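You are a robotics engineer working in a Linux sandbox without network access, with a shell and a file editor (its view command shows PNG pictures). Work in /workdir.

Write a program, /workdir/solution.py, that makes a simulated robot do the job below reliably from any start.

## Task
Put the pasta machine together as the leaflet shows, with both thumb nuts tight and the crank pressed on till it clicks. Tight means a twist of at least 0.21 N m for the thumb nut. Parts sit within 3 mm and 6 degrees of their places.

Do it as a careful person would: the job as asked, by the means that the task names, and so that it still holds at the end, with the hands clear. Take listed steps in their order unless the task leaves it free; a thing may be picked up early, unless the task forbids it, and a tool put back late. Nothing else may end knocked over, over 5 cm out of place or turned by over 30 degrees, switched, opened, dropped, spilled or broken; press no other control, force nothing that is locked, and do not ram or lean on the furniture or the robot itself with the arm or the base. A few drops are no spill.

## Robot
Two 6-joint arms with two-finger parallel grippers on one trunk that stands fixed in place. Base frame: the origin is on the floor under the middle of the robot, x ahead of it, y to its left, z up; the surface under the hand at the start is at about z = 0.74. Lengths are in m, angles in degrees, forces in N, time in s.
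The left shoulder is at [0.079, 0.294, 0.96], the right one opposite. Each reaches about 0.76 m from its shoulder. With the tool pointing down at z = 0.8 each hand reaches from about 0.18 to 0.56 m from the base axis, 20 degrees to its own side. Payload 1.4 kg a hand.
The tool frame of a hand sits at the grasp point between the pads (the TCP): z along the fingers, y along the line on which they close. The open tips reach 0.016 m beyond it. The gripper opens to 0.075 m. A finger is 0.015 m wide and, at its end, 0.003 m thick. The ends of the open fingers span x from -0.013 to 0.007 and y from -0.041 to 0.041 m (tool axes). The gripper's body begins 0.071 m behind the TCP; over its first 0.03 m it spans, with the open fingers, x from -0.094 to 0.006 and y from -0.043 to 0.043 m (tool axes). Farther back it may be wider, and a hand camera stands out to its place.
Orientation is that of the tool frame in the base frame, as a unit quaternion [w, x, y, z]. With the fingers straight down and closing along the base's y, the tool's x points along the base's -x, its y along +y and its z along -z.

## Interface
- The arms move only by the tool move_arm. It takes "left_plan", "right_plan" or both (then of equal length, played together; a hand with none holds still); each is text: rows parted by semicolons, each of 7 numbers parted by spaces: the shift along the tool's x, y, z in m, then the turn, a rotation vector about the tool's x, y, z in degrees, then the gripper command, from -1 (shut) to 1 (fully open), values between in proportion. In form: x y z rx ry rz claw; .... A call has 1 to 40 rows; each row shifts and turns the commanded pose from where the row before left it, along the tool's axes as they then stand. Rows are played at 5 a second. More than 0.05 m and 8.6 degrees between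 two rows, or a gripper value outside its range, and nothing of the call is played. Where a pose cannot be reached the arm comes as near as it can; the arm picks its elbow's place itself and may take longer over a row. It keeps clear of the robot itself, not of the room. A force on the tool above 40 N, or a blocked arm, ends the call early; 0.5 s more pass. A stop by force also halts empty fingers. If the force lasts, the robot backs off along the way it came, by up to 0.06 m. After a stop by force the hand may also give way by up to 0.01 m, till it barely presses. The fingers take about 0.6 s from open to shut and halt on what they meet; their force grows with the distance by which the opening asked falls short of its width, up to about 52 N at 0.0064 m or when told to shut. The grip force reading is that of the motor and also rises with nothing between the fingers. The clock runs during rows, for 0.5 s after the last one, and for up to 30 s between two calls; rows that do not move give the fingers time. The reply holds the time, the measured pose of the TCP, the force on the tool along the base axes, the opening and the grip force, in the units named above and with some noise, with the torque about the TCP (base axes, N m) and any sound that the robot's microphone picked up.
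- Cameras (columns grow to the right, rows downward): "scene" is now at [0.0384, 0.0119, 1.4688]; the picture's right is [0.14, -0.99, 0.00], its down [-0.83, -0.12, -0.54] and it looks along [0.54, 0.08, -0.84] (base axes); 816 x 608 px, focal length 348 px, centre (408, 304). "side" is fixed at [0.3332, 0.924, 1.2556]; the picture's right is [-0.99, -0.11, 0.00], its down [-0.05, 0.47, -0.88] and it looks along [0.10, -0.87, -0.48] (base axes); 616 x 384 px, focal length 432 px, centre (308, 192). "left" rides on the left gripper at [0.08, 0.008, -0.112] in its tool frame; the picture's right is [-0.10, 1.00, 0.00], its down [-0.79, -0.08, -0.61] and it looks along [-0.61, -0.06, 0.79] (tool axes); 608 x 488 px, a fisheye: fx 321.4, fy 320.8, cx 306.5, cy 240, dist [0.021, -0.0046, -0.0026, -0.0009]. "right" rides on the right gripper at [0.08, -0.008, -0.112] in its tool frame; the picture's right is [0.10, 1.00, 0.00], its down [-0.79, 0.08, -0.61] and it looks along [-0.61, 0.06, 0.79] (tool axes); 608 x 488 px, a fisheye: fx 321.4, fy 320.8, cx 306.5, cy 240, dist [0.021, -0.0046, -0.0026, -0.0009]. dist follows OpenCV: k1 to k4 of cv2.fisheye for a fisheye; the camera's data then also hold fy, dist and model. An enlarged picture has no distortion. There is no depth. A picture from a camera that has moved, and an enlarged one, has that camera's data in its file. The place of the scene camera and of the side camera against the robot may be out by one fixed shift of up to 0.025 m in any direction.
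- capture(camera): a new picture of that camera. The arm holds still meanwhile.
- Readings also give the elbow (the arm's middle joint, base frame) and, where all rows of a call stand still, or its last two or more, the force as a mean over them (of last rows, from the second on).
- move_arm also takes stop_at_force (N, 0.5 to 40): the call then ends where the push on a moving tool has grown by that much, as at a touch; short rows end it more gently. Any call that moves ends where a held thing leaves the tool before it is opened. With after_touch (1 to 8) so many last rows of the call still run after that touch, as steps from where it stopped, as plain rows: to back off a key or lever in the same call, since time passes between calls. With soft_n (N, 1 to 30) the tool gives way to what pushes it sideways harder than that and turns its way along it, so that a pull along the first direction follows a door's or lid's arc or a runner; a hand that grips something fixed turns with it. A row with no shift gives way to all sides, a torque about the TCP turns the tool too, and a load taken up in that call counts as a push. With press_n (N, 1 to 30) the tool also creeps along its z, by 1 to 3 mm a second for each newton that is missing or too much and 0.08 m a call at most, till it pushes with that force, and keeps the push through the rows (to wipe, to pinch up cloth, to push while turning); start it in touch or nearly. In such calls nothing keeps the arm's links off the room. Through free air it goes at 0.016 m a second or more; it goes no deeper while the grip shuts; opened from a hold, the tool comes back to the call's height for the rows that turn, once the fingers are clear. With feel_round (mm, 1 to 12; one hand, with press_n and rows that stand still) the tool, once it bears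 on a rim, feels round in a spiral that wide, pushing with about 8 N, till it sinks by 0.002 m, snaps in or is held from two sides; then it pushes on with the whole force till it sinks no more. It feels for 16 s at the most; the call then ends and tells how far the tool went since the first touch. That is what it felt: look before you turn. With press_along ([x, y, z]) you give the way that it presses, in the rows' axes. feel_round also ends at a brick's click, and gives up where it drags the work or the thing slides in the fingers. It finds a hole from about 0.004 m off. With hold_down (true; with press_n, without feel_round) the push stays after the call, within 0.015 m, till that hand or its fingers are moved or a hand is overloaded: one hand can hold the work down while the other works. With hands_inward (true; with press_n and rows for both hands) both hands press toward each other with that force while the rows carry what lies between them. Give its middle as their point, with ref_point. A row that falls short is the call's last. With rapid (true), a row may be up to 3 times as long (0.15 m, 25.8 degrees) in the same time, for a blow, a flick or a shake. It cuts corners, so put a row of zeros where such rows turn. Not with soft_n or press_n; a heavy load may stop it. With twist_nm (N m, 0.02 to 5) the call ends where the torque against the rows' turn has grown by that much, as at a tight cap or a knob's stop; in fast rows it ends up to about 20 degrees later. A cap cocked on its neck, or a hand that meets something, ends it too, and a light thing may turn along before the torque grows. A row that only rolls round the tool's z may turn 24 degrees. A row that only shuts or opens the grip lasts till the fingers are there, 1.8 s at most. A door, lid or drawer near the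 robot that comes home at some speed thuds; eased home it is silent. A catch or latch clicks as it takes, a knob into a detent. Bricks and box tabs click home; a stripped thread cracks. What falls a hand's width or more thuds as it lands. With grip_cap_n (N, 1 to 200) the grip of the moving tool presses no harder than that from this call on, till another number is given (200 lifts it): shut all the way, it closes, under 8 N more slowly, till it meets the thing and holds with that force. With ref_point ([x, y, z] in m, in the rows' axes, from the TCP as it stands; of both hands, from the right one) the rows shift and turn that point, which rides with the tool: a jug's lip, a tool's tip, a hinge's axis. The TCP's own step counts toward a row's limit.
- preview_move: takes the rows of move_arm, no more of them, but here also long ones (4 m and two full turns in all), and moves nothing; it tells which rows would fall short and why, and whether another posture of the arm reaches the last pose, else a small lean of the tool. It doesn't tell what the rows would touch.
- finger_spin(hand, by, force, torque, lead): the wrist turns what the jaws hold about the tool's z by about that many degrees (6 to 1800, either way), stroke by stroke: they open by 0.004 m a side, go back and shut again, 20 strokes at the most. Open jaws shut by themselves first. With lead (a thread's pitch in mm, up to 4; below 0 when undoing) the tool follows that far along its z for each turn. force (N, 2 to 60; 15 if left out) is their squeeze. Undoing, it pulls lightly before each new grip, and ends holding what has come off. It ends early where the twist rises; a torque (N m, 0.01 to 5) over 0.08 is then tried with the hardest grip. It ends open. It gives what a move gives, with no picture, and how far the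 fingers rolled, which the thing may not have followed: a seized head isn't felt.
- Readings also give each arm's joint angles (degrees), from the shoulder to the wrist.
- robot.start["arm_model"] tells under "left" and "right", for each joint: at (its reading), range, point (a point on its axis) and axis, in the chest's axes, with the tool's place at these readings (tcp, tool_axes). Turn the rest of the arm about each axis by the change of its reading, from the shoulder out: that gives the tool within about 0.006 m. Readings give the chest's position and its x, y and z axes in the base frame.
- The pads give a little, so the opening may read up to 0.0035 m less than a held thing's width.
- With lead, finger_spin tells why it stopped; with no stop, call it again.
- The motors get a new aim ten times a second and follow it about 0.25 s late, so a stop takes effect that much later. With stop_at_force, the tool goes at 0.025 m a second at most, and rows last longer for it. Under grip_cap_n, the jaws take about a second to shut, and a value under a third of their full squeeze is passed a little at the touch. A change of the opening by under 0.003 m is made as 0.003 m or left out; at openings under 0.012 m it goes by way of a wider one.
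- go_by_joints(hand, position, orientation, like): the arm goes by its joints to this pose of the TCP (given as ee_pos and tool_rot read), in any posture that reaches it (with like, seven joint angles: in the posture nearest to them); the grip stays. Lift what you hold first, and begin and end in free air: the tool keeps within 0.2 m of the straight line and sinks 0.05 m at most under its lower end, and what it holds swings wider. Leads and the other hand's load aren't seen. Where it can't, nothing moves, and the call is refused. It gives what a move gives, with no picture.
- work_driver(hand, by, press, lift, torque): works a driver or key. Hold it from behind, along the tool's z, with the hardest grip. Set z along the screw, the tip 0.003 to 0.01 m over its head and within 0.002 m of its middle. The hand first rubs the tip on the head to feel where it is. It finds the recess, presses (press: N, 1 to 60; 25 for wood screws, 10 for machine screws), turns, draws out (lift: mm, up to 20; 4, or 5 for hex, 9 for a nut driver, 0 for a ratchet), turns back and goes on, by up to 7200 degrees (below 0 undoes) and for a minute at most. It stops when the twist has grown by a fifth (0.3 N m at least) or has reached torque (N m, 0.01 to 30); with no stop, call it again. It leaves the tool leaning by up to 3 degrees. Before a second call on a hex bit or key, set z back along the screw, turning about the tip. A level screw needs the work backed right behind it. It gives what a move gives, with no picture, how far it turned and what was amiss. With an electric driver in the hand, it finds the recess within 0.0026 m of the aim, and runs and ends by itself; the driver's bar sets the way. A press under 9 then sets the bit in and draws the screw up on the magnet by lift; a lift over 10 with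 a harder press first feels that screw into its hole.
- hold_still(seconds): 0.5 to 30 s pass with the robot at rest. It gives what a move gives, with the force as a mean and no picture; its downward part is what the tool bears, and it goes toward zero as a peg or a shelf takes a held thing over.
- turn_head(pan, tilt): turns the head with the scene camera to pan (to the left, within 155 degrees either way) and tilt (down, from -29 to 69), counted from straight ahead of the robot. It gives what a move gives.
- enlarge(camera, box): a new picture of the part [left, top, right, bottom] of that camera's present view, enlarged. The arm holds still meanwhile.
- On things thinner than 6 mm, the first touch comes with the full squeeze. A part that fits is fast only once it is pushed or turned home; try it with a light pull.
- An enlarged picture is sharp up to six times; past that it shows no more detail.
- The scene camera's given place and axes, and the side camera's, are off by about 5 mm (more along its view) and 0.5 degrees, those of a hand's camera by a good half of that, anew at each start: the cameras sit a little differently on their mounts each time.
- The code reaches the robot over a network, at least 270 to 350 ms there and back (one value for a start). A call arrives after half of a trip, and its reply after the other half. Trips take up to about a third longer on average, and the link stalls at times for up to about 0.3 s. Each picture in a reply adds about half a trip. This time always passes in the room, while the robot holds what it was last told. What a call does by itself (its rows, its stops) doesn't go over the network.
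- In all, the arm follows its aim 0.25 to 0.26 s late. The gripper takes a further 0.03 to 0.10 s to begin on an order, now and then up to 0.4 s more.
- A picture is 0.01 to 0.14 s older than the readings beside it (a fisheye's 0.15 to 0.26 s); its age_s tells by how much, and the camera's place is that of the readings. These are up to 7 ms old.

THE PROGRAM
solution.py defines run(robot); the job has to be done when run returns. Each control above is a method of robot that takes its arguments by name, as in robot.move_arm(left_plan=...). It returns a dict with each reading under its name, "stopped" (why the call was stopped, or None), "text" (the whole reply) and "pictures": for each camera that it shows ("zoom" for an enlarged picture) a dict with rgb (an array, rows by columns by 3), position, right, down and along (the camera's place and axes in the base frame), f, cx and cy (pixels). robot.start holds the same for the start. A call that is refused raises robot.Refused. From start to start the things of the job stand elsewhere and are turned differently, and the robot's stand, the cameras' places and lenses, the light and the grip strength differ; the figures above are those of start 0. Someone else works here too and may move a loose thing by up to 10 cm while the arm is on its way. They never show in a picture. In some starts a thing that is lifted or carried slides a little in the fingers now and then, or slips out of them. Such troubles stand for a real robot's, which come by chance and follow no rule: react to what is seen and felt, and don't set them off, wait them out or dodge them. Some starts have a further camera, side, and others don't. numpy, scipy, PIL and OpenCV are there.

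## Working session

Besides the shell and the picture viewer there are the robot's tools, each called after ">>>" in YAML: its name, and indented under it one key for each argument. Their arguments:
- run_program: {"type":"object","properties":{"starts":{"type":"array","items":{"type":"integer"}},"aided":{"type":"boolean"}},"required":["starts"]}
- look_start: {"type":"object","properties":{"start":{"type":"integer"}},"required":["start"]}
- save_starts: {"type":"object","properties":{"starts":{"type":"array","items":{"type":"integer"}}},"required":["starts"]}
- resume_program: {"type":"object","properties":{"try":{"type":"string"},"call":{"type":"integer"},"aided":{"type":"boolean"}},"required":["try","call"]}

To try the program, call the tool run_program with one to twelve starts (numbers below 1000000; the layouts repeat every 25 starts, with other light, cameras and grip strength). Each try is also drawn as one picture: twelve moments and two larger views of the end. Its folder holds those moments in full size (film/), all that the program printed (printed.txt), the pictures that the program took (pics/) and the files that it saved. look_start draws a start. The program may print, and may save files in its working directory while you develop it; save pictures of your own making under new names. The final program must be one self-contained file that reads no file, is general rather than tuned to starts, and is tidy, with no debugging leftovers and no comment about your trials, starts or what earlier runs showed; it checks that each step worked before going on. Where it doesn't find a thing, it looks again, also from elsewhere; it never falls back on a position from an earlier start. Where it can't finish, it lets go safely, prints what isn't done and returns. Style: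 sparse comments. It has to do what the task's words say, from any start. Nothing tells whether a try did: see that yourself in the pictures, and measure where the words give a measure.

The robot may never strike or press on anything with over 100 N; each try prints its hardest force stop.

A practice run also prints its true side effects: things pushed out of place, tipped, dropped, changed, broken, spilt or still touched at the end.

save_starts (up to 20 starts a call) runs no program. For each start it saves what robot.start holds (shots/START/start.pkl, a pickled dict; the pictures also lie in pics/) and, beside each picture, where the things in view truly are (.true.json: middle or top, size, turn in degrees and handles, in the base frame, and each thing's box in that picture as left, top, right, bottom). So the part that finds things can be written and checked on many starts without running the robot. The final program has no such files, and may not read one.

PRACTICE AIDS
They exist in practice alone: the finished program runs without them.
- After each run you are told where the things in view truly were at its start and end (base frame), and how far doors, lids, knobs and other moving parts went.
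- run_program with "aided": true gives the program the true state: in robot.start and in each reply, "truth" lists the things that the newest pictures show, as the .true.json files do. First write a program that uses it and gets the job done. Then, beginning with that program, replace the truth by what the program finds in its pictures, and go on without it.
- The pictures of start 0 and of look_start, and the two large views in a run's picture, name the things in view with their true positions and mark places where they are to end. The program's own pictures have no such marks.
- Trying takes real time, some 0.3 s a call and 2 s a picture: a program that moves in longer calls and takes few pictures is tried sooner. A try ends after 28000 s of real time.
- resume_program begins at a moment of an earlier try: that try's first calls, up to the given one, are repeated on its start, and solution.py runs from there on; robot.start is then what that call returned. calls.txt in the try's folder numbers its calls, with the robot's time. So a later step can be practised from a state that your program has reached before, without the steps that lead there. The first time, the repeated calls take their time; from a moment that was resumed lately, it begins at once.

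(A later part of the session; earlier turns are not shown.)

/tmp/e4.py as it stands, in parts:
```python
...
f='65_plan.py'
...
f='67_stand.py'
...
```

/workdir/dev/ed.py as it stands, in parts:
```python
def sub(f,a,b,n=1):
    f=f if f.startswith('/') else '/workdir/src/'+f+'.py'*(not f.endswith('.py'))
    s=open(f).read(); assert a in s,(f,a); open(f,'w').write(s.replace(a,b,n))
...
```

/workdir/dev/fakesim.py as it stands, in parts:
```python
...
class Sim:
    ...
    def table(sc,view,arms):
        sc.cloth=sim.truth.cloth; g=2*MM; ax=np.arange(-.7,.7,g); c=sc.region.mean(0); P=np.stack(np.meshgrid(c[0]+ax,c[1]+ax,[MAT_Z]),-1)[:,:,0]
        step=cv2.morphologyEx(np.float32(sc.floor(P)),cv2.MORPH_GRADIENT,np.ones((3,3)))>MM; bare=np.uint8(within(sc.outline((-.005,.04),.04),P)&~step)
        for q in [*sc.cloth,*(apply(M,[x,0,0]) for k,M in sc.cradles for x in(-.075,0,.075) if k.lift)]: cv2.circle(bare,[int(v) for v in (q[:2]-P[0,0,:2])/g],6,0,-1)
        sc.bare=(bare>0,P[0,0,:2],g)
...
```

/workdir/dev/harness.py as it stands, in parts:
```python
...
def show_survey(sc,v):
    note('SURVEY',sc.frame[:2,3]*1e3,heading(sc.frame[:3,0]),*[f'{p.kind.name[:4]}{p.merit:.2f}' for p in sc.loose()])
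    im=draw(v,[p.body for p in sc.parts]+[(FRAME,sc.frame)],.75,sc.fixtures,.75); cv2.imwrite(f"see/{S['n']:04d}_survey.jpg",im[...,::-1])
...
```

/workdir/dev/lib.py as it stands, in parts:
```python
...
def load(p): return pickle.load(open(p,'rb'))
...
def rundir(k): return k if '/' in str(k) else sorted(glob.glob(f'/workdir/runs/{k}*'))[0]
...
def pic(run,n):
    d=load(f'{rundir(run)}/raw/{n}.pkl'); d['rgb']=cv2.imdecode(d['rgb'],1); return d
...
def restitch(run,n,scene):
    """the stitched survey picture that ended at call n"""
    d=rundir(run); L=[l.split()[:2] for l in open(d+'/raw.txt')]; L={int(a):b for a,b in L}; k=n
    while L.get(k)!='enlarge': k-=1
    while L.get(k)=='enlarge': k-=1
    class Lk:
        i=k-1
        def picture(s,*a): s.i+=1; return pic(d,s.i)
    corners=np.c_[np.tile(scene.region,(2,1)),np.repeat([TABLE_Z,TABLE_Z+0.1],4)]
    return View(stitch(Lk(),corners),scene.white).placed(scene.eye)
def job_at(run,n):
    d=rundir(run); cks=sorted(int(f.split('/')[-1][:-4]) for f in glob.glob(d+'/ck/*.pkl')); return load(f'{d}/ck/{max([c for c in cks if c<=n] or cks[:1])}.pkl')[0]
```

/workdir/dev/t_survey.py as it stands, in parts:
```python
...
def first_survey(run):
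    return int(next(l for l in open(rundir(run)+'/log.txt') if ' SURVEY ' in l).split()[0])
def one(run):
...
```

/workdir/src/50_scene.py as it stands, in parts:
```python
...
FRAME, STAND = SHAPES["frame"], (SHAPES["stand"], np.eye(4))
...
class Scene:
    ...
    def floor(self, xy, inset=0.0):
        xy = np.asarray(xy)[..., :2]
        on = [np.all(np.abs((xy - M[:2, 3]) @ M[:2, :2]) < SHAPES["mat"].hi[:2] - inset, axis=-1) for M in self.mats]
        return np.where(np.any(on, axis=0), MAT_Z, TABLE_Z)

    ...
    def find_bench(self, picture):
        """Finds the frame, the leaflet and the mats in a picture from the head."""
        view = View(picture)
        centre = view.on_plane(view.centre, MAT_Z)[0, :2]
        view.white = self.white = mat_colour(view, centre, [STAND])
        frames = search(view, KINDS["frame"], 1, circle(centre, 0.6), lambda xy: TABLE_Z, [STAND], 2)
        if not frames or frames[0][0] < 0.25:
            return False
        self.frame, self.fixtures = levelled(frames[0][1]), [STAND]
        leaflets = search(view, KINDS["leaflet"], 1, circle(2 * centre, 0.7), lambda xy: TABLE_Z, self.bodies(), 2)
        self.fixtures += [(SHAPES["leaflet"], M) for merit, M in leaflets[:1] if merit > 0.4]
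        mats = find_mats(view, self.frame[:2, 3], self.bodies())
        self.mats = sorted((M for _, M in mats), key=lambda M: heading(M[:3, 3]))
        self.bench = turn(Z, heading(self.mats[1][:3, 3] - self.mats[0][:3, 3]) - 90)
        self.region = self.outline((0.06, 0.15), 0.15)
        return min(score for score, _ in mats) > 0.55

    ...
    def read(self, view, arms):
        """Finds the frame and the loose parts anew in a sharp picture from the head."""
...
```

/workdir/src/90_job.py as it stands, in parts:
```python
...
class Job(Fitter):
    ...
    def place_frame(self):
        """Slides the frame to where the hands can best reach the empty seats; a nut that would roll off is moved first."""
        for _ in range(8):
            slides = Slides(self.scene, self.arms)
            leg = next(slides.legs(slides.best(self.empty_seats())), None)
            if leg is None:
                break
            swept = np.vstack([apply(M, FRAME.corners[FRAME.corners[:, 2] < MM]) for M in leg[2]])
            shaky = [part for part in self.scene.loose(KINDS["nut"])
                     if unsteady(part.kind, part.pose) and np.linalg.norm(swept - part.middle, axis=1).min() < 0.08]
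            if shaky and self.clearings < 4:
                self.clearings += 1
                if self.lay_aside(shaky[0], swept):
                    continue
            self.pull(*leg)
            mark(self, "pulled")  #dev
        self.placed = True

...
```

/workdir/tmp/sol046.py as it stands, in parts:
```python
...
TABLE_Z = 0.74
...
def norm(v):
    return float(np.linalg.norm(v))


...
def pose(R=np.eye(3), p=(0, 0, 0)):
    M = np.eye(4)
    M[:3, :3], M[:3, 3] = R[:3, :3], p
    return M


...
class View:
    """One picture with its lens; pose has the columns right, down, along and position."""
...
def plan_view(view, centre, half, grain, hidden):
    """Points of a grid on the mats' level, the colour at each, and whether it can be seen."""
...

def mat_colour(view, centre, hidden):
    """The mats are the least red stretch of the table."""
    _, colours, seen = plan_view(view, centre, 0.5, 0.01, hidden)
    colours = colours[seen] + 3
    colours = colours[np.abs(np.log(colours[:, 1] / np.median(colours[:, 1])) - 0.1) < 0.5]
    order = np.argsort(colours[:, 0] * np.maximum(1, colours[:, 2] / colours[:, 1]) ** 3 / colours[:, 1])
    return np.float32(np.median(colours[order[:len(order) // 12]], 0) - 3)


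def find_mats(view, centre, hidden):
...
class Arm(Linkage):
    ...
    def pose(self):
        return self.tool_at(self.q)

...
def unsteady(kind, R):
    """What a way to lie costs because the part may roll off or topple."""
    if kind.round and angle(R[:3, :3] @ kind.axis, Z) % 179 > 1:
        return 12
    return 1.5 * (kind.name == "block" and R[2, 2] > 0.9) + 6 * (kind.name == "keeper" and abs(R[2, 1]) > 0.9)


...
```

View /workdir/tmp/m.png

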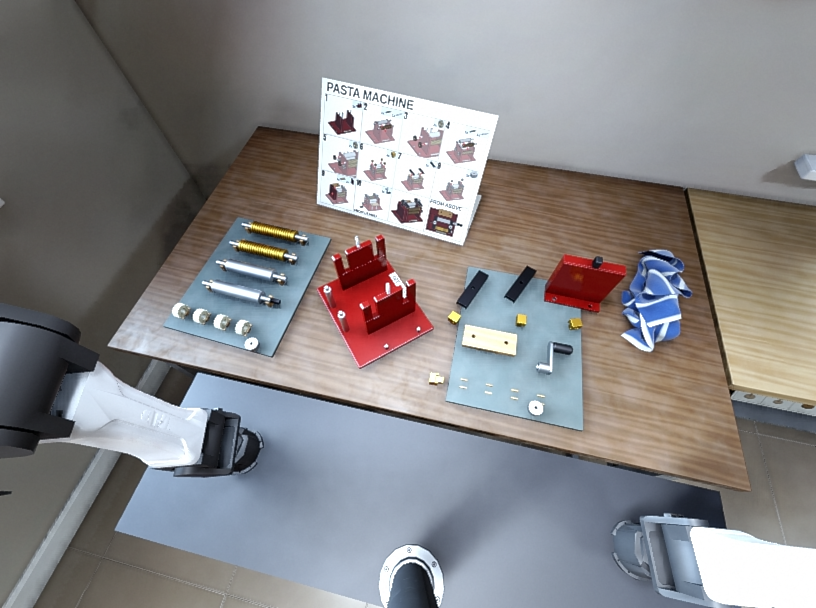

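```bash
cd /workdir; cp -r src tmp/src047; cat > /tmp/e.py <<'E'
from ed import *
sub('25_search','''def mat_colour(view, centre, hidden):
    """The mats are the least red stretch of the table."""
    _, colours, seen = plan_view(view, centre, 0.5, 0.01, hidden)
    colours = colours[seen] + 3
''','''def mat_colour(colours, share):
    """The mats make up the least red share of some colours."""
    colours = colours[colours.max(1) < 240] + 3
''')
sub('25_search','order[:len(order) // 12]','order[:int(len(order) * share)]')
sub('50_scene','''        view.white = self.white = mat_colour(view, centre, [STAND])
        frames =''','''        points, colours, seen = plan_view(view, centre, 0.5, 0.01, [STAND])
        view.white = mat_colour(colours[seen], 1 / 12)
        self.mats = [M for _, M in find_mats(view, centre, [STAND])]
        on_mats = seen & (self.floor(points, 0.012) > TABLE_Z)
        self.white = mat_colour(colours[on_mats], 0.4) if on_mats.sum() > 200 else view.white
        view = View(picture, self.white)
        frames =''')
sub('90_job','if unsteady(part.kind, part.pose) and np.linalg','if abs(part.pose[2, 2]) < 0.5 and np.linalg')
E
./py /tmp/e.py; grep -n "mat_colour" src/*.py dev/*.py | head; grep -n '"nut"' src/15_parts.py
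cat > /tmp/b.py <<'E'
from lib import *
for d in sys.argv[1:]:
    d=rundir(d)
    cks=sorted(int(f.split('/')[-1][:-4]) for f in glob.glob(d+'/ck/*.pkl'))
    old=load(f'{d}/ck/{cks[0]}.pkl')[0].scene
    L=[l.split()[:2] for l in open(d+'/raw.txt')]
    c=[int(a) for a,b in L[:30] if b=='capture'][0]
    line=[l for l in open(d+'/log.txt') if 'SURVEY' in l][0]; n=int(line.split()[0])
    sc=Scene(); t=time.time(); ok=sc.find_bench(pic(d,c))
    print(d[-12:],ok,np.round(old.white),np.round(sc.white),len(sc.fixtures),round(time.time()-t),[round(1e3*norm(a[:3,3]-b[:3,3])) for a,b in zip(sc.mats,old.mats)])
    o2=copy.copy(old); o2.white=sc.white
    try:
        view=restitch(d,n,o2); sc.eye=old.eye; sc.frame=load(f'{d}/ck/{cks[0]}.pkl')[0].scene.frame; sc.mats=old.mats
        sc.read(view,[])
    except Exception as e: print('  ',repr(e)); continue
    print('  old',len(line.split('] ')[1].split())-1,' '.join(line.split('] ')[1].split()[1:])); print('  new',len(sc.parts),' '.join(f'{p.kind.name[:4]}{p.merit:.2f}' for p in sc.parts),flush=True)
E
(./py /tmp/b.py 047_start141 047_start139 047_start148 047_start150 047_start151 045_start124 043_start106 040_start68 > tmp/w1.txt 2>&1 &) ; (./py /tmp/b.py 047_start168 047_start194 045_start121 045_start138 043_start113 041_start93 040_start73 043_start119 > tmp/w2.txt 2>&1 &); awk '$1+0>=815' runs/047_start139/log.txt | grep -v " way " | cut -c1-200 | head -150
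```

```text
src/25_search.py:203:def mat_colour(colours, share):
src/50_scene.py:138:        view.white = mat_colour(colours[seen], 1 / 12)
src/50_scene.py:141:        self.white = mat_colour(colours[on_mats], 0.4) if on_mats.sum() > 200 else view.white
dev/t_bench.py:7:    v.white=mat_colour(v,c,known); out=[]
42:    "nut": Shape([Rod(2, (0, 0), (4.8, 16.8), 13.6, STEEL), Rod(2, (0, 0), (0, 4.8), 7.7, STEEL, (True, False)),
114:    Kind("nut", STEEL, [UPRIGHT, turn(X, 90), turn(X, 180)], Z, 24),
117:           "keeper": 0.5, "crank": 0.5, "block": 0.3, "gear": 0.1, "nut": 0.2}
816 nudged lower front gear left 30.56 [1.53 -0.19 0.03] [3.45 0.19 0.94]
818 plan guard [0.53 -0.49 0.82] 4.73 (1 22) False
822 SEE spot guard 0.68 0.75 [-3.04 1.71 1.28] 0.89
827 at grip [-0.18 -0.66 -0.66] [0.08 0.25 0.30 -0.60 -0.07 0.10]
828 gripped 0 13.40 [-0.27 -1.05 -0.85]
830 SETBACK the guard was not gripped
838 SURVEY [401.57 -68.33] -111.90 guar0.62 feed0.95 cran0.36
838 plan guard [0.52 -0.58 0.77] 25.56 (1 91) True
842 SEE spot guard 0.72 0.81 [-1.67 0.30 3.90] 0.57
846 at grip [0.30 0.22 0.35] [-0.04 0.59 -0.97 0.28 -0.13 0.12]
847 gripped 5.80 6.00 [-0.41 -0.05 0.19]
849 lifted 5.80 [-0.06 -0.08 -0.53 0.38 -0.17 0.25] [9.70 -4.30 -1.60]
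850 SEE held guard 0.71 [0.64 0.38 0.07] [-0.22 0.30 0.34] 1.00 1
850 MARK taken t=1692 real=2601 cpu=273
852 SEE held guard 0.83 [0.07 0.15 0.08] [0.14 -0.14 -0.20] 1.00 0.50
855 laid 0 [1.74 -0.04 -0.06]
857 MARK laid t=1703 real=2617 cpu=273
857 plan guard [0.43 -0.38 0.77] 11.92 (1 0) True
860 SEE spot guard 0.54 0.66 [0.01 2.52 -0.25] 0.35
864 at grip [-0.69 -0.91 0.10] [0.11 0.07 0.12 -0.00 -0.56 0.29]
865 gripped 13.40 13.40 [-0.72 -0.83 -0.19]
866 lifted 13.40 [0.17 0.05 -0.46 0.59 -0.57 0.21] [-0.60 -0.10 -2.30]
867 SEE held guard 0.66 [-1.75 0.19 -0.92] [-0.90 -0.34 -0.53] 1.00 1
867 MARK taken t=1720 real=2635 cpu=277
869 SEE held guard 0.66 [-1.53 0.64 5.62] [0.68 -4.15 0.64] 1.00 0.50
873 laid 0 [0.43 5.12 5.69]
876 laid 1 [-0.30 3.18 6.60]
879 laid 2 [0.24 1.36 5.52]
881 MARK laid t=1752 real=2675 cpu=283
881 plan guard [0.37 0.24 0.82] 0.44 (0 26) False
884 SEE spot guard 0.54 0.60 [-5.57 4.61 -4.20] 1.20
888 at grip [-0.56 -0.63 0.58] [-0.16 0.17 -0.29 0.18 -0.01 -0.33]
889 gripped 13.40 13.40 [-0.37 -0.26 0.52]
890 lifted 13.40 [-0.18 0.08 -0.44 0.22 0.01 -0.20] [0.50 -0.40 -2.50]
891 SEE held guard 0.68 [-1.46 -0.59 0.49] [-0.19 0.18 0.35] 1.00 1
891 MARK taken t=1778 real=2696 cpu=286
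891 shortfall 0
893 SEE held guard 0.69 [0.14 -0.08 -0.12] [0.09 -0.13 -0.17] 1.00 0.50
893 SEE aim 0.62 [-3.12 0.84 -2.46] [-0.17 0.00 -0.30]
898 hover 19.02 [-0.68 -1.59 0.00] [0.06 -0.21 -0.11 -0.37 -0.38 -0.00]
899 SEE held guard 0.64 [0.02 -0.03 0.03] [0.14 0.11 0.01] 0.57 0.05431
899 SEE aim 0.52 [-0.38 -0.23 0.70] [0.16 0.06 -0.01]
899 MARK hover t=1793 real=2716 cpu=288
900 peck 0 5.80 -> 11.70 [-0.00 0.00 0.00] [0.93 3.97 0.00] [0.65 -0.06 0.02]
901 peck 1 4.70 -> 11.61 [0.46 0.42 0.00] [1.11 3.14 0.00] [0.57 -0.03 0.09]
902 shove 10.85 [0.42 2.98 0.00]
903 peck 2 3.85 -> 5.02 [-0.08 -0.87 0.00] [0.30 1.11 0.00] [0.38 -0.33 -0.03]
904 peck 2 -5.00 -> -1.12 [-0.08 -0.87 0.00] [0.61 0.47 0.00] [0.49 -0.41 -0.03]
905 shove -1.89 [0.18 0.47 0.00]
906 SEE held guard 0.84 [-0.19 0.05 0.02] [-0.14 0.07 0.16] 0.27 0.002623
906 SEE aim 0.47 [-0.57 0.29 -1.01] [-0.04 0.13 0.03]
906 home? -0.84 [0.17 0.93 0.00]
910 SEE seated guard 0.80 [0.80 6.78 3.42] [2.13 0.09 -0.27] 0.50
910 AGAIN guard
912 at grip [0.15 -0.62 -0.40] [0.09 0.00 0.14 -0.22 -0.18 -0.02]
913 gripped 13.60 15.40 [0.76 0.69 0.28]
914 peck 0 -4.62 -> 3.77 [-0.00 0.00 0.00] [0.51 3.48 0.00] [0.80 -0.46 -0.00]
915 shove 3.26 [-0.82 3.53 0.00]
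916 peck 1 -3.74 -> 3.53 [0.46 0.42 0.00] [0.90 3.47 0.00] [0.40 -0.28 0.06]
917 shove 3.42 [-0.18 3.18 0.00]
918 peck 2 -3.58 -> 3.50 [-0.08 -0.87 0.00] [2.02 1.40 0.00] [0.06 -0.73 -0.09]
919 shove 2.75 [-0.94 2.26 0.00]
920 peck 3 -4.25 -> 3.22 [-0.65 0.85 0.00] [1.44 1.33 0.00] [0.27 -0.81 -0.44]
921 shove 2.58 [-1.46 1.68 0.00]
922 SEE held guard 0.83 [-1.25 0.23 4.78] [0.03 -0.57 -0.28] 0.30 0.004238
922 SEE aim 0.47 [1.06 1.34 -1.34] [0.13 0.08 0.26]
922 level 3.54 [0.79 0.75 0.00]
923 peck 4 -3.46 -> 5.43 [1.22 -0.22 -0.00] [4.07 0.49 0.00] [0.80 -0.99 0.01]
924 peck 5 -1.57 -> 4.86 [-1.17 -0.74 0.00] [3.10 0.04 0.00] [0.63 -1.08 0.17]
925 shove 3.75 [0.76 0.38 0.00]
926 peck 6 -3.25 -> 4.07 [0.39 1.47 0.00] [2.42 -0.03 0.00] [0.33 -0.93 -0.48]
927 shove 3.95 [0.79 0.73 0.00]
928 peck 7 -3.05 -> 4.69 [0.76 -1.46 -0.00] [3.09 0.14 0.00] [0.58 -0.88 -0.50]
929 shove 3.19 [2.22 -0.40 0.00]
930 SEE held guard 0.85 [-2.46 0.12 3.98] [-0.72 -0.08 -0.43] 0.35 0.007694
930 SEE aim 0.50 [-0.92 -1.11 -0.85] [0.07 0.01 -0.24]
930 level 4.04 [0.63 -1.24 0.00]
931 peck 8 -2.96 -> 5.60 [-1.65 0.60 0.00] [1.56 -0.08 0.00] [0.31 -1.45 0.39]
932 peck 9 -1.40 -> 5.88 [1.72 0.71 0.00] [2.20 -0.02 0.00] [0.35 -0.59 0.07]
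933 shove 4.64 [0.03 -0.20 0.00]
934 peck 10 -2.36 -> 5.84 [-0.83 -1.78 0.00] [1.60 -0.48 0.00] [0.41 -1.03 -0.46]
935 peck 11 -1.16 -> 5.49 [-0.61 1.96 0.00] [1.47 -0.11 0.00] [-0.03 -1.33 -0.04]
936 shove 4.40 [-0.28 -0.37 0.00]
937 SEE held guard 0.82 [-2.52 0.21 3.82] [-0.43 -0.20 0.01] 0.39 0.01105
937 SEE aim 0.54 [1.01 0.90 0.06] [-0.08 -0.00 0.19]
937 level 4.33 [0.44 -1.83 0.00]
938 peck 12 -2.67 -> 5.77 [1.86 -1.08 -0.00] [3.78 -1.25 0.00] [0.08 -1.54 0.66]
939 peck 13 -1.23 -> 5.97 [-2.18 -0.48 0.00] [2.68 -1.12 0.00] [0.14 -1.61 -0.18]
940 shove 4.95 [0.63 -1.08 0.00]
941 peck 14 -2.05 -> 5.59 [1.34 1.90 0.00] [3.12 -0.37 0.00] [-0.25 -1.55 -0.65]
942 peck 15 -1.41 -> 5.91 [0.31 -2.38 -0.00] [2.96 -1.37 0.00] [0.18 -1.70 0.19]
943 shove 5.46 [0.67 -0.67 0.00]
944 SEE held guard 0.83 [-2.34 0.15 3.89] [-0.36 -0.05 -0.10] 0.40 0.01264
944 SEE aim 0.52 [0.65 -0.02 0.32] [-0.13 -0.07 0.00]
944 level 5.07 [0.80 -2.01 0.00]
945 peck 16 -1.93 -> 6.02 [-1.90 1.60 0.00] [2.05 -1.50 0.00] [0.00 -1.88 0.12]
946 peck 17 -0.98 -> 5.92 [2.55 0.10 0.00] [1.98 -1.84 0.00] [-0.14 -1.84 -0.35]
947 shove 5.29 [1.04 -1.87 0.00]
948 peck 18 -1.71 -> 5.70 [-1.87 -1.85 0.00] [2.41 -2.44 0.00] [-0.02 -2.13 -0.65]
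949 shortfall 0
953 SEE held guard 0.68 [-1.56 -0.72 4.28] [1.01 0.71 0.49] 1.00 0.50
953 SEE aim 0.64 [-1.42 -1.80 0.72] [-0.00 0.05 -0.25]
957 hover 17.29 [-1.06 0.66 0.00] [0.20 -0.52 0.32 -0.14 -0.53 0.01]
958 SEE held guard 0.60 [-0.56 0.48 0.02] [0.43 -0.48 0.36] 0.59 0.06065
958 SEE aim 0.51 [0.43 -0.19 0.47] [0.04 -0.14 -0.04]
958 MARK hover t=1899 real=2978 cpu=295
959 peck 0 5.80 -> 14.21 [-0.00 0.00 0.00] [-0.05 1.64 0.00] [0.43 -0.34 0.08]
960 peck 1 7.21 -> 7.63 [0.46 0.42 0.00] [1.10 -1.85 0.00] [0.01 -0.05 0.25]
961 peck 1 -5.00 -> 6.50 [0.46 0.42 0.00] [1.85 -1.46 0.00] [0.07 -0.12 0.23]
962 shove 6.25 [1.13 -1.80 0.00]
963 peck 2 -0.75 -> 6.69 [-0.08 -0.87 0.00] [1.07 -0.61 0.00] [0.23 -0.45 0.02]
964 peck 3 -0.31 -> 6.30 [-0.65 0.85 0.00] [0.96 -0.48 0.00] [0.02 -0.77 -0.46]
965 shove 6.22 [-1.11 -0.93 0.00]
966 SEE held guard 0.73 [-2.71 -0.15 6.42] [-1.68 -0.19 -1.18] 0.45 0.02039
966 SEE aim 0.50 [0.63 1.69 -0.79] [-0.09 0.11 0.24]
966 level 6.68 [1.37 -3.35 0.00]
967 peck 4 -0.32 -> 7.68 [1.22 -0.22 -0.00] [4.45 -1.97 0.00] [-0.33 -1.11 0.36]
968 peck 5 0.68 -> 7.70 [-1.17 -0.74 0.00] [4.19 -1.45 0.00] [-0.27 -1.20 0.45]
969 shove 7.68 [2.13 -1.10 0.00]
970 peck 6 0.68 -> 7.34 [0.39 1.47 0.00] [4.50 -1.30 0.00] [-0.42 -1.34 -0.34]
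971 peck 7 0.34 -> 7.47 [0.76 -1.46 -0.00] [5.06 -1.29 0.00] [-0.05 -1.67 -0.25]
972 shove 7.59 [3.00 -0.83 0.00]
973 SEE held guard 0.66 [-3.12 -0.15 3.87] [-0.24 -0.68 0.24] 0.44 0.01828
973 SEE aim 0.57 [0.31 0.32 0.72] [0.01 -0.19 0.08]
973 level 6.98 [1.77 -1.18 0.00]
974 peck 8 -0.02297 -> 7.47 [-1.65 0.60 0.00] [3.64 -0.83 0.00] [-0.16 -1.45 0.22]
975 peck 9 0.47 -> 6.98 [1.72 0.71 0.00] [3.84 -0.56 0.00] [-0.48 -1.57 0.20]
976 shove 6.78 [1.63 -1.12 0.00]
977 peck 10 -0.22 -> 7.29 [-0.83 -1.78 0.00] [3.95 -0.87 0.00] [-0.19 -1.75 -0.67]
978 peck 11 0.29 -> 6.94 [-0.61 1.96 0.00] [3.63 -0.98 0.00] [-0.56 -1.85 -0.19]
979 shove 6.99 [1.89 -0.58 0.00]
980 SEE held guard 0.47 [0.07 0.02 0.01] [0.02 -0.34 -0.05] 0.45 0.02035
980 SEE aim 0.57 [0.07 0.05 -0.47] [0.04 0.06 0.01]
980 level 7.45 [1.60 -0.66 0.00]
981 peck 12 0.45 -> 7.87 [1.86 -1.08 -0.00] [3.93 -0.94 0.00] [0.06 -1.22 0.58]
982 peck 13 0.87 -> 7.79 [-2.18 -0.48 0.00] [2.91 -0.78 0.00] [-0.09 -1.94 -0.03]
983 shove 7.26 [2.58 -0.74 0.00]
984 peck 14 0.26 -> 7.55 [1.34 1.90 0.00] [4.45 -0.91 0.00] [-0.64 -1.98 -0.71]
985 peck 15 0.55 -> 7.84 [0.31 -2.38 -0.00] [3.35 -1.16 0.00] [-0.21 -2.15 0.07]
986 shove 7.51 [2.00 -0.39 0.00]
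987 SEE held guard 0.82 [-4.09 0.98 5.42] [-0.74 -0.18 -0.34] 0.45 0.02084
987 SEE aim 0.60 [0.13 0.06 -0.12] [-0.07 0.07 0.01]
987 level 7.60 [1.10 -2.67 0.00]
988 peck 16 0.60 -> 8.08 [-1.90 1.60 0.00] [2.93 -2.62 0.00] [-0.62 -1.88 0.32]
989 peck 17 1.08 -> 8.03 [2.55 0.10 0.00] [3.36 -3.08 0.00] [-0.89 -1.93 -0.43]
990 shove 8.70 [1.41 -3.16 0.00]
991 SETBACK the guard does not go in
993 SEE held guard 0.59 [1.91 -1.02 11.95] [3.29 4.21 1.38] 1.00 1.00
996 laid 0 [0.40 -0.45 2.89]
1006 SURVEY [401.51 -68.31] -111.88 guar0.60 feed0.94 cran0.36
```

```bash
cd /workdir; cat src/80_fit.py
```

```text
# ---------------------------------------------------------------- putting a part into its seat

def landmarks(arm, machine, F, place, others):
    """Points round a place in the machine, and the nearest of its edges that the hand's camera sees."""
    lens = arm.lens.placed(arm.camera_at(arm.q))
    points = outline(lens, machine, F, [(hand_shape(arm.opening), arm.pose), *others], step=8).points
    nearest = np.argsort(np.linalg.norm(points - place, axis=1))[:70]
    return apply(F, np.vstack([place + 0.025 * CUBE, points[nearest]]))


class Approach:
    """A held part on its way into a seat, with the frame as this hand's camera places it."""

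    def __init__(self, job, arm, seat, option):
        self.job, self.arm, self.seat, self.frame = job, arm, seat, job.scene.frame
        self.tool, self.like, self.load = seat.options.tools[option], seat.options.parts[option], arm.load

    @property
    def place(self):
        return self.seat.kind.nearest(self.like, self.tool @ self.load.pose)

    def aim(self, distance, aside=np.zeros(3), yaw=0):
        """The tool pose that holds the part at a distance from its seat."""
        turned = turn(self.seat.way, yaw, self.like[:3, 3])
        return self.frame @ shift(self.seat.way * distance + aside) @ turned @ self.place @ inv(self.load.pose)

    def offset(self):
        """How far the part is from its seat along the way in, and how far to the side."""
        away = (inv(self.frame) @ self.arm.pose @ self.load.pose)[:3, 3] - self.like[:3, 3]
        return away @ self.seat.way, away - (away @ self.seat.way) * self.seat.way

    def shortfall(self):
        """How far from its seat the part stays because the fingers, as they hold it, come to rest on the machine."""
        scene, levels = self.job.scene, np.arange(0, self.seat.entry + 0.014, MM)
        tools = scene.frame @ inv(self.frame) @ np.array([self.aim(level) for level in levels])
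        points = scene.points(apply(scene.frame, self.like[:3, 3]), self.load.part)
        return (levels + MM)[clearance(tools, self.load.width, self.load.width, points) < 0].max(initial=0)

    def look(self, first=False):
        """Measures anew where the machine stands and how the part sits in the hand."""
        arm, part = self.arm, self.arm.load.part
        machine, others = self.job.scene.machine(self.frame)
        around = landmarks(arm, machine, self.frame, self.seat.back(self.seat.entry)[:3, 3], [part.body, *others])
        view, hand = arm.look(np.vstack([around, padded(part.kind.shape, arm.pose @ arm.load.pose, 5 * MM)]))
        self.job.study_load(arm, view, [(machine, self.frame), *others])
        self.load, doubt = arm.load, 1 + lean_of(arm.pose) / 20
        spread = np.r_[8, 8, doubt, [0.3 * doubt] * 2, 1.5] if first else doubt * np.array([0.5, 0.5, 0.3, 0.1, 0.1, 0.3])
        reach = 0.015 if first else 3 * MM
        found = refine(view, machine, self.frame, spread, [hand, part.body, *others], reach, 1.2 * MM, 0.3 * first)
        seat = self.seat.pose[:3, 3]  #dev
        show("aim", view, [(machine, found.pose), part.body], [hand, *others], found.support, (apply(found.pose, seat) - apply(self.frame, seat)) / MM, np.degrees(logm(found.pose @ inv(self.frame))))  #dev
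        if found.support > 0.25:
            self.frame = found.pose
        elif first:
            raise Trouble("the frame is not where it was")

    def line_up(self):
        job, arm, entry = self.job, self.arm, self.seat.entry
        note("shortfall", self.shortfall() / MM)  #dev
        if self.shortfall() > 0.6 * entry:
            raise Trouble(f"the {self.seat.label} sits badly in the hand")
        back = self.frame[:3, :3] @ self.seat.side_step + 0.025 * Z
        job.travel(arm, job.backed(arm, self.aim(entry + 0.014), back, arm.opening), 3 * MM)
        self.look(True)
        job.scene.set_frame(self.frame)
        arm.go(self.aim(entry + 0.014), 1.5 * MM)
        arm.go(self.aim(entry + 6 * MM), MM, 0.004, 2)
        note("hover", self.offset()[0] / MM, self.offset()[1] / MM, arm.sag)  #dev
        self.look()
        mark(job, "hover", approach=self)  #dev

    def advance(self, *legs, step=0.004, push=0):
        poses, path = [self.arm.pose, *(self.aim(*leg) for leg in legs)], []
        for start, end in zip(poses, poses[1:]):
            path += list(self.arm.straight(end, step, start))
        force = (-push * self.frame[:3, :3] @ self.seat.way, self.load.pose[:3, 3])
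        stopped = self.arm.follow(path, [[force]] * len(path))
        self.job.check_load(self.arm)
        if stopped:
            raise Trouble(f"the {self.arm.name} arm was stopped: {stopped}")
        return self.offset()

    def shove(self, level, aside):
        """Bears on the part a little harder, and rocks it."""
        round_about = [aside + 3 * MM * unit(spiral(i, self.seat.way)) for i in range(1, 5)]
        return self.advance(*((level - 3 * MM, side) for side in (*round_about, aside)), step=0.008, push=3)

    def feed(self, level):
        """Pushes the part in gently; where it is caught, shoves it, or lifts it and tries a little to the side."""
        stroke, misses, lag, home = 8 * MM, 0, np.zeros(3), 1.2 * self.seat.stop + 2.2 * MM + 0.8 * self.shortfall()
        for _ in range(19):
            aside, yaw = 0.62 * MM * spiral(misses, self.seat.way), 0.3 * np.sqrt(misses) * np.sin(1.7 * misses)
            goal, lifts = max(level - stroke, -5 * MM), [(level + 5 * MM, aside + lag, yaw)] * (stroke < 0.01)
            level, landed = self.advance(*lifts, (goal, aside + lag, yaw))
            note("peck", misses, goal / MM, "->", level / MM, aside / MM, landed / MM, np.degrees(logm(inv(self.frame) @ self.arm.pose @ self.arm.load.pose @ inv(self.place))))  #dev
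            caught = level > goal + 3.5 * MM
            if level < home + 2 * MM or (caught and misses % 2):
                before, (level, beside) = level, self.shove(level, landed)
                note("shove", level / MM, beside / MM)  #dev
                if level < before - 4 * MM:
                    caught, lag = False, beside - aside
            if level < home or (caught and misses % 4 == 3):
                near = level < home  #dev
                self.look()
                level, beside = self.offset()
                note("home?" if near else "level", level / MM, self.offset()[1] / MM)  #dev
                if norm(beside) > 7 * MM:
                    break
                if level < home + 0.6 * MM:
                    return
            stroke, misses = 7 * MM if caught else 0.018, misses + caught
            lag = lag + 0.4 * caught * np.clip(aside - landed, -1.5 * MM, 1.5 * MM)
        raise Trouble(f"the {self.seat.label} does not go in")

    def thread(self):
        """Sets a nut on its stud and turns it a little, until a light pull no longer lifts it."""
        above = self.seat.entry + 4 * MM
        start, end = max(((12, -12), (24, 0), (0, -24), (4, -4)), key=lambda yaws: min(3, *self.arm.solve(
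            np.array([self.aim(above, yaw=yaw) for yaw in yaws]))[1]))
        for misses in range(12):
            aside = 0.8 * MM * spiral(misses)
            down = self.advance((above, aside, start), (MM, aside, start), (MM, aside, end), step=0.003)[0]
            up = self.advance((down + 9 * MM, aside, end))[0]
            note("thread", misses, down / MM, up / MM, self.offset()[1] / MM)  #dev
            if up < down + 3.5 * MM and down < self.seat.entry - 2 * MM:
                return
            if misses % 3 == 2:
                self.look()
        raise Trouble(f"the {self.seat.label} does not take")

    def lower(self):
        """Leads the crank's handle down in a light grip; left to swing, the crank would creep off its shaft."""
        arm, scene, inward = self.arm, self.job.scene, -self.frame[:3, 0]
        tool, points = shift(2 * MM * inward) @ arm.pose, scene.points(arm.pose[:3, 3], self.load.part)
        ways = [lowered(arm, tool, tool @ self.load.pose, tilt, np.linspace(0, 1, 17)[1:], points) for tilt in TILTS]
        tools = max((tools[:np.cumprod(free).sum()] for tools, free in ways), key=len)
        note("lower", [np.cumprod(free).sum() for _, free in ways])  #dev
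        if len(tools):
            arm.grip(0, 7)
            stopped = arm.follow(arm.joints(tools), [[(3 * inward, np.zeros(3))]] * len(tools))
            note("lowered", stopped, untwist(inv(tools[-1]) @ arm.pose)[:3] / MM, np.degrees(untwist(inv(tools[-1]) @ arm.pose)[3:]), arm.opening / MM, arm.value("finger_force"))  #dev
            show("lowered", arm.look()[0], [])  #dev

    def insert(self, begun):
        """Feeds the part in, if need be a second time; a part that slips out here may still be in its seat."""
        for last in (False, True):
            if last or not begun:
                self.line_up()
            try:
                if self.seat.kind.name == "nut":
                    return self.thread()
                self.feed(min(self.offset()[0], self.seat.entry + MM))
                return self.lower() if self.seat.kind.name == "crank" else None
            except Trouble:
                if not self.arm.load:
                    self.job.scene.parts.append(self.load.part)
                    return
                self.advance((self.seat.entry + 0.014, self.offset()[1]))
                if last:
                    raise


class Fitter(Handler):
    def mount(self, arm, seat, option):
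        """Puts the held part into its seat, lets go and looks; if it is not home, takes it once more."""
        approach, part, clicks = Approach(self, arm, seat, option), arm.load.part, self.link.clicks
        for again in (False, True):
            approach.insert(again)
            load, arm.load, crank, short = approach.load, None, seat.kind.name == "crank", approach.shortfall()
            arm.follow([arm.q])
            part.seat, seat.part = seat.pose if crank else approach.place, part
            seat.fast = not seat.stop or (crank and self.link.clicks > clicks)
            self.scene.set_frame(approach.frame)
            self.let_go(arm, 0.04 if crank else load.width + FREE_GAP + MM)
            G, M = self.confirm(arm, seat)
            if again or seat.stop or seat.holds(M, part.seat):
                return
            note("AGAIN", seat.label)  #dev
            tool = G @ shift(short * seat.way) @ M @ inv(load.pose)
            try:
                self.grasp(arm, part, tool, load.width + 2 * MM)
            except Trouble:
                self.confirm(arm, seat)
                return
            part.seat, seat.part, seat.fast = None, None, False
            arm.load = load._replace(pose=self.squared(inv(arm.pose) @ G @ M, load.pose))
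            approach.load, approach.frame = arm.load, G

    def confirm(self, arm, seat):
        """Inspects a fitted part, if need be from farther off; a seat that is plainly empty counts as empty again."""
        expected = 0.6 * seat.stop * (not seat.fast)
        absent, present = (0.22, 0.33) if seat.kind.round or seat.stop else (0.36, 0.45)
        for back in (0, 0.04):
            if back:
                self.withdraw(arm, -back * arm.pose[:3, 2])
            G, M, support = self.inspect(arm, seat, expected)
            if support > present:
                return G, M
        if support < absent:
            self.scene.lose(seat.part)
            seat.part, seat.fast = None, False
            raise Trouble(f"the {seat.label} is not in its seat")
        return G, seat.part.seat

    def inspect(self, arm, seat, expected=0.0):
        """The frame's pose and a fitted part's pose in it by the hand's camera, and their support (NaN if hidden)."""
        part, shape, F = seat.part, seat.kind.shape, self.scene.frame
        machine, others = self.scene.machine(F, part)
        crank = seat.kind.name == "crank"
        places, play = shift(seat.way * expected) @ part.seat @ spin(0, np.arange(0, 360, 30 if crank else 360)), 1 + crank
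        around = landmarks(arm, machine, F, seat.pose[:3, 3], [(shape, F @ places[0]), *others])
        view, hand = arm.look(np.vstack([around, *(padded(shape, F @ place, 5 * MM) for place in places)]))
        spread = (3, 3, play ** 2 / 2, 0.2, 0.2, 1)
        G = refine(view, machine, F, spread, [hand, (shape, F @ places[0]), *others], 5 * MM * play, 1.2 * MM).pose
        others, fits = [hand, (machine, G), *self.scene.machine(G, part)[1]], []
        for place in places:
            fits.append(refine(view, shape, G @ place, play * np.r_[1.5, 1.5, 2.5, 3, 3, 3], others, 6 * MM * play, MM, 0.4))
            if fits[-1].support > 0.35:
                break
        found = max(fits, key=lambda found: found.support)
        M = seat.kind.nearest(inv(G) @ found.pose, part.seat)
        show("seated", view, [(shape, found.pose), (machine, G)], [hand, *others[2:]], seat.label, found.support, (M - part.seat)[:3, 3] / MM, np.degrees(logm(M @ inv(part.seat))), in_view(view, shape, G @ places[0], [], others))  #dev
        return G, M, found.support if in_view(view, shape, G @ places[0], [], others) > 0.2 else np.nan

    def stroke_for(self, seat):
        """The arm, and the tool poses in the frame, for the longest stroke that turns a nut clockwise."""
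        scene, best = self.scene, (0, None, None)
        points = scene.points(apply(scene.frame, seat.pose[:3, 3]), seat.part)
        for G, width, _ in grips_at((0, 0, 11.5), Y, 27, np.arange(-45, 46, 7.5), {10: 0}):
            G = shift(max(3.5 * MM - extremes(G[None], width)[0, :8, 2].min(), 0) * Z) @ G
            tools = seat.pose @ spin(2, np.arange(0, -360, -7.5)) @ G
            free = clearance(scene.frame @ tools, width, width + 0.016, points) > 2 * MM
            for arm in self.arms:
                ok = np.tile(free & (arm.solve(scene.frame @ tools)[1] > 4), 2)
                for good, run in itertools.groupby(range(len(ok)), ok.__getitem__):
                    run = np.array(list(run)) % len(tools)
                    worth = good * min(len(run), 27) * (1 - lean_of(G) / 90) / (1 + norm(arm.pose[:3, 3] - seat.part.middle))
                    if worth > best[0] and len(run) > 2:
                        best = (worth, arm, tools[run[max(len(run) - 27, 0) // 2:][:27]])
        if best[1] is None:
            raise Trouble(f"no hand can turn the {seat.label}")
        return best[1:]

    def tighten(self, seat):
        """Runs a nut down stroke by stroke, until the wrist's give shows about 0.45 N m or the fingers slip."""
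        arm, tools = self.stroke_for(seat)
        wide, middle = 0.043, len(tools) // 2
        note("stroke", arm.name, len(tools) * 7.5, lean_of(tools[0]))  #dev
        arm.set_opening(wide)
        self.travel(arm, self.backed(arm, self.scene.frame @ tools[middle], 0.04 * Z, wide), 3 * MM)
        G, M, support = self.inspect(arm, seat, 3 * MM)
        centre = np.clip((M - seat.pose)[:3, 3], -MM, MM) * (X + Y) * (support > 0.35)
        path = arm.joints(G @ shift(centre) @ tools)
        arm.go(arm.tool_at(path[middle]), step=0.012)
        at, turned, strained, torque, peak = middle, 0, 0, 0.0, 0.0
        while turned < 2900 and strained < 150 and peak < 0.45:
            arm.run(path[at::-1], 1.5 * MM, 2)
            arm.grip(0)
            if not 0.022 < arm.opening < 0.030:
                self.let_go(arm, wide)
                raise Trouble(f"the {seat.label} was not gripped")
            at = 0
            while at < len(path) - 1 and strained < 150 and peak < 0.45:
                steps = path[at + 1:at + (3 if torque > 0.15 else 6)]
                arm.follow(steps)
                at, turned, torque = at + len(steps), turned + 7.5 * len(steps), arm.twist() / -tools[0, 2, 2]
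                note("turn", turned, torque, arm.opening / MM, arm.value("ft_torque")[2], (arm.pose - arm.tool_at(path[at]))[:3, 3] / MM)  #dev
                if turned > 900 or torque > 0.3:
                    peak, strained = max(peak, torque), strained + 7.5 * len(steps) * bool(strained or torque > 0.22)
            arm.grip(wide)
        self.let_go(arm, wide)
        _, M, support = self.inspect(arm, seat)
        note("tightened", turned, strained, peak)  #dev
        if peak < 0.3 or (support > 0.35 and (M - seat.pose)[2, 3] > 3.8 * MM):
            raise Trouble(f"the {seat.label} is not tight")
        seat.fast = True

    def poke(self, pokes, arm, others=()):
        """The cost of the arm's best way to push, and its tool pose in the frame."""
        scene, F = self.scene, self.scene.frame
        tools, costs = F @ pokes.tools, pokes.costs(arm, F[None], scene.fixtures)[0]
        around = gather([*scene.fixtures, *(part.body for part in scene.loose()), *others], F[:3, 3], 0, 0.6, scene.cloth)
        few = np.argsort(costs + scene.shunned(tools))[:min(np.isfinite(costs).sum(), 60)]
        for rank, i in enumerate(few):
            bodies = arm.bodies(arm.solve(tools[i])[0])[1:]
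            room = min(shape.distance(apply(inv(M), around)).min() for shape, M in bodies)
            if room > (0.04 if others else 0.012):
                return costs[i] + rank / 20, pokes.tools[i]
        return np.inf, None

    def brace(self, arm, other):
        """Holds the machine down with the shut fingers, if they can get at it beside the other arm."""
        arm.set_opening(0)
        for _ in range(4):
            tool = self.poke(BRACES, arm, other.bodies())[1]
            if tool is None:
                break
            T = self.scene.frame @ tool
            try:
                self.move(arm, self.backed(arm, T, 0.03 * Z, 0), 2 * MM, other.bodies())
            except Trouble:
                self.scene.failures.append(T)
                continue
            arm.touch(T, -Z, 6 * MM)
            q = arm.q
            for share in (0.5, 1):
                stopped = arm.bear(q, share * BRACES.force)
                note("brace", arm.name, share, stopped, (arm.pose - T)[:3, 3] / MM, arm.value("ft_force"))  #dev
            return True
        return False

    def poise(self, pokes, seat):
        """Sets the finger tips of the best placed hand on a fitted part; gives the arm, its pose, and the way back."""
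        scene, ways = self.scene, [self.poke(pokes, arm) for arm in self.arms]
        side = int(np.argmin([cost for cost, _ in ways]))
        arm, tool, back = self.arms[side], ways[side][1], -unit(pokes.force)
        if tool is None:
            raise Trouble(f"no hand can push the {seat.label} home")
        scene.failures.append(scene.frame @ tool)
        before = shift((seat.stop + 0.012) * back) @ tool
        arm.set_opening(pokes.opening or FULL_GAP)
        self.travel(arm, self.backed(arm, scene.frame @ before, scene.frame[:3, :3] @ back * 0.028, pokes.opening), 3 * MM)
        G = self.confirm(arm, seat)[0] if seat.stop else self.inspect(arm, seat)[0]
        arm.grip(pokes.opening)
        arm.go(G @ before, 1.5 * MM, 0.012)
        arm.touch(G @ tool, -G[:3, :3] @ back, 2 * MM)
        return arm, G @ tool, G[:3, :3] @ back

    def nudge(self, seat):
        """Pushes a gear back against its plate, in case it has crept along its shaft."""
        pokes = NUDGES[seat.label]
        arm, T, out = self.poise(pokes, seat)
        before = arm.pose  #dev
        arm.bear(arm.q, -norm(pokes.force) * out)
        note("nudged", seat.label, arm.name, lean_of(T), *(((P - T)[:3, 3] @ self.scene.frame[:3, :3]) / MM for P in (before, arm.pose)))  #dev
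        self.ease(arm, out)

    def press(self, seat):
        """Pushes the crank on with the finger tips, ever harder, until it clicks."""
        clicks, braced = self.link.clicks, False
        arm, T, out = self.poise(PRESSES, seat)
        other = self.arms[arm is self.arms[0]]
        try:
            braced = self.brace(other, arm)
            for force in range(6, 44, 3):
                away = (arm.pose - T)[:3, 3]
                if self.link.clicks > clicks or norm(np.cross(away, out)) > 9 * MM or away @ out < -0.018:
                    break
                stopped = arm.bear(arm.joints(shift(away @ out * out) @ T), -force * out)
                note("press", force, stopped, (arm.pose - T)[:3, 3] @ self.scene.frame[:3, :3] / MM, self.link.clicks, arm.value("ft_force") @ self.scene.frame[:3, :3], (arm.command - arm.read))  #dev
                if stopped:
                    break
        finally:
            seat.fast = self.link.clicks > clicks
            self.ease(arm, out)
            if braced:
                self.ease(other, Z)
        arm.grip(FULL_GAP)  #dev
        self.inspect(arm, seat)  #dev
        if not seat.fast:
            raise Trouble("the crank has not clicked")
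```

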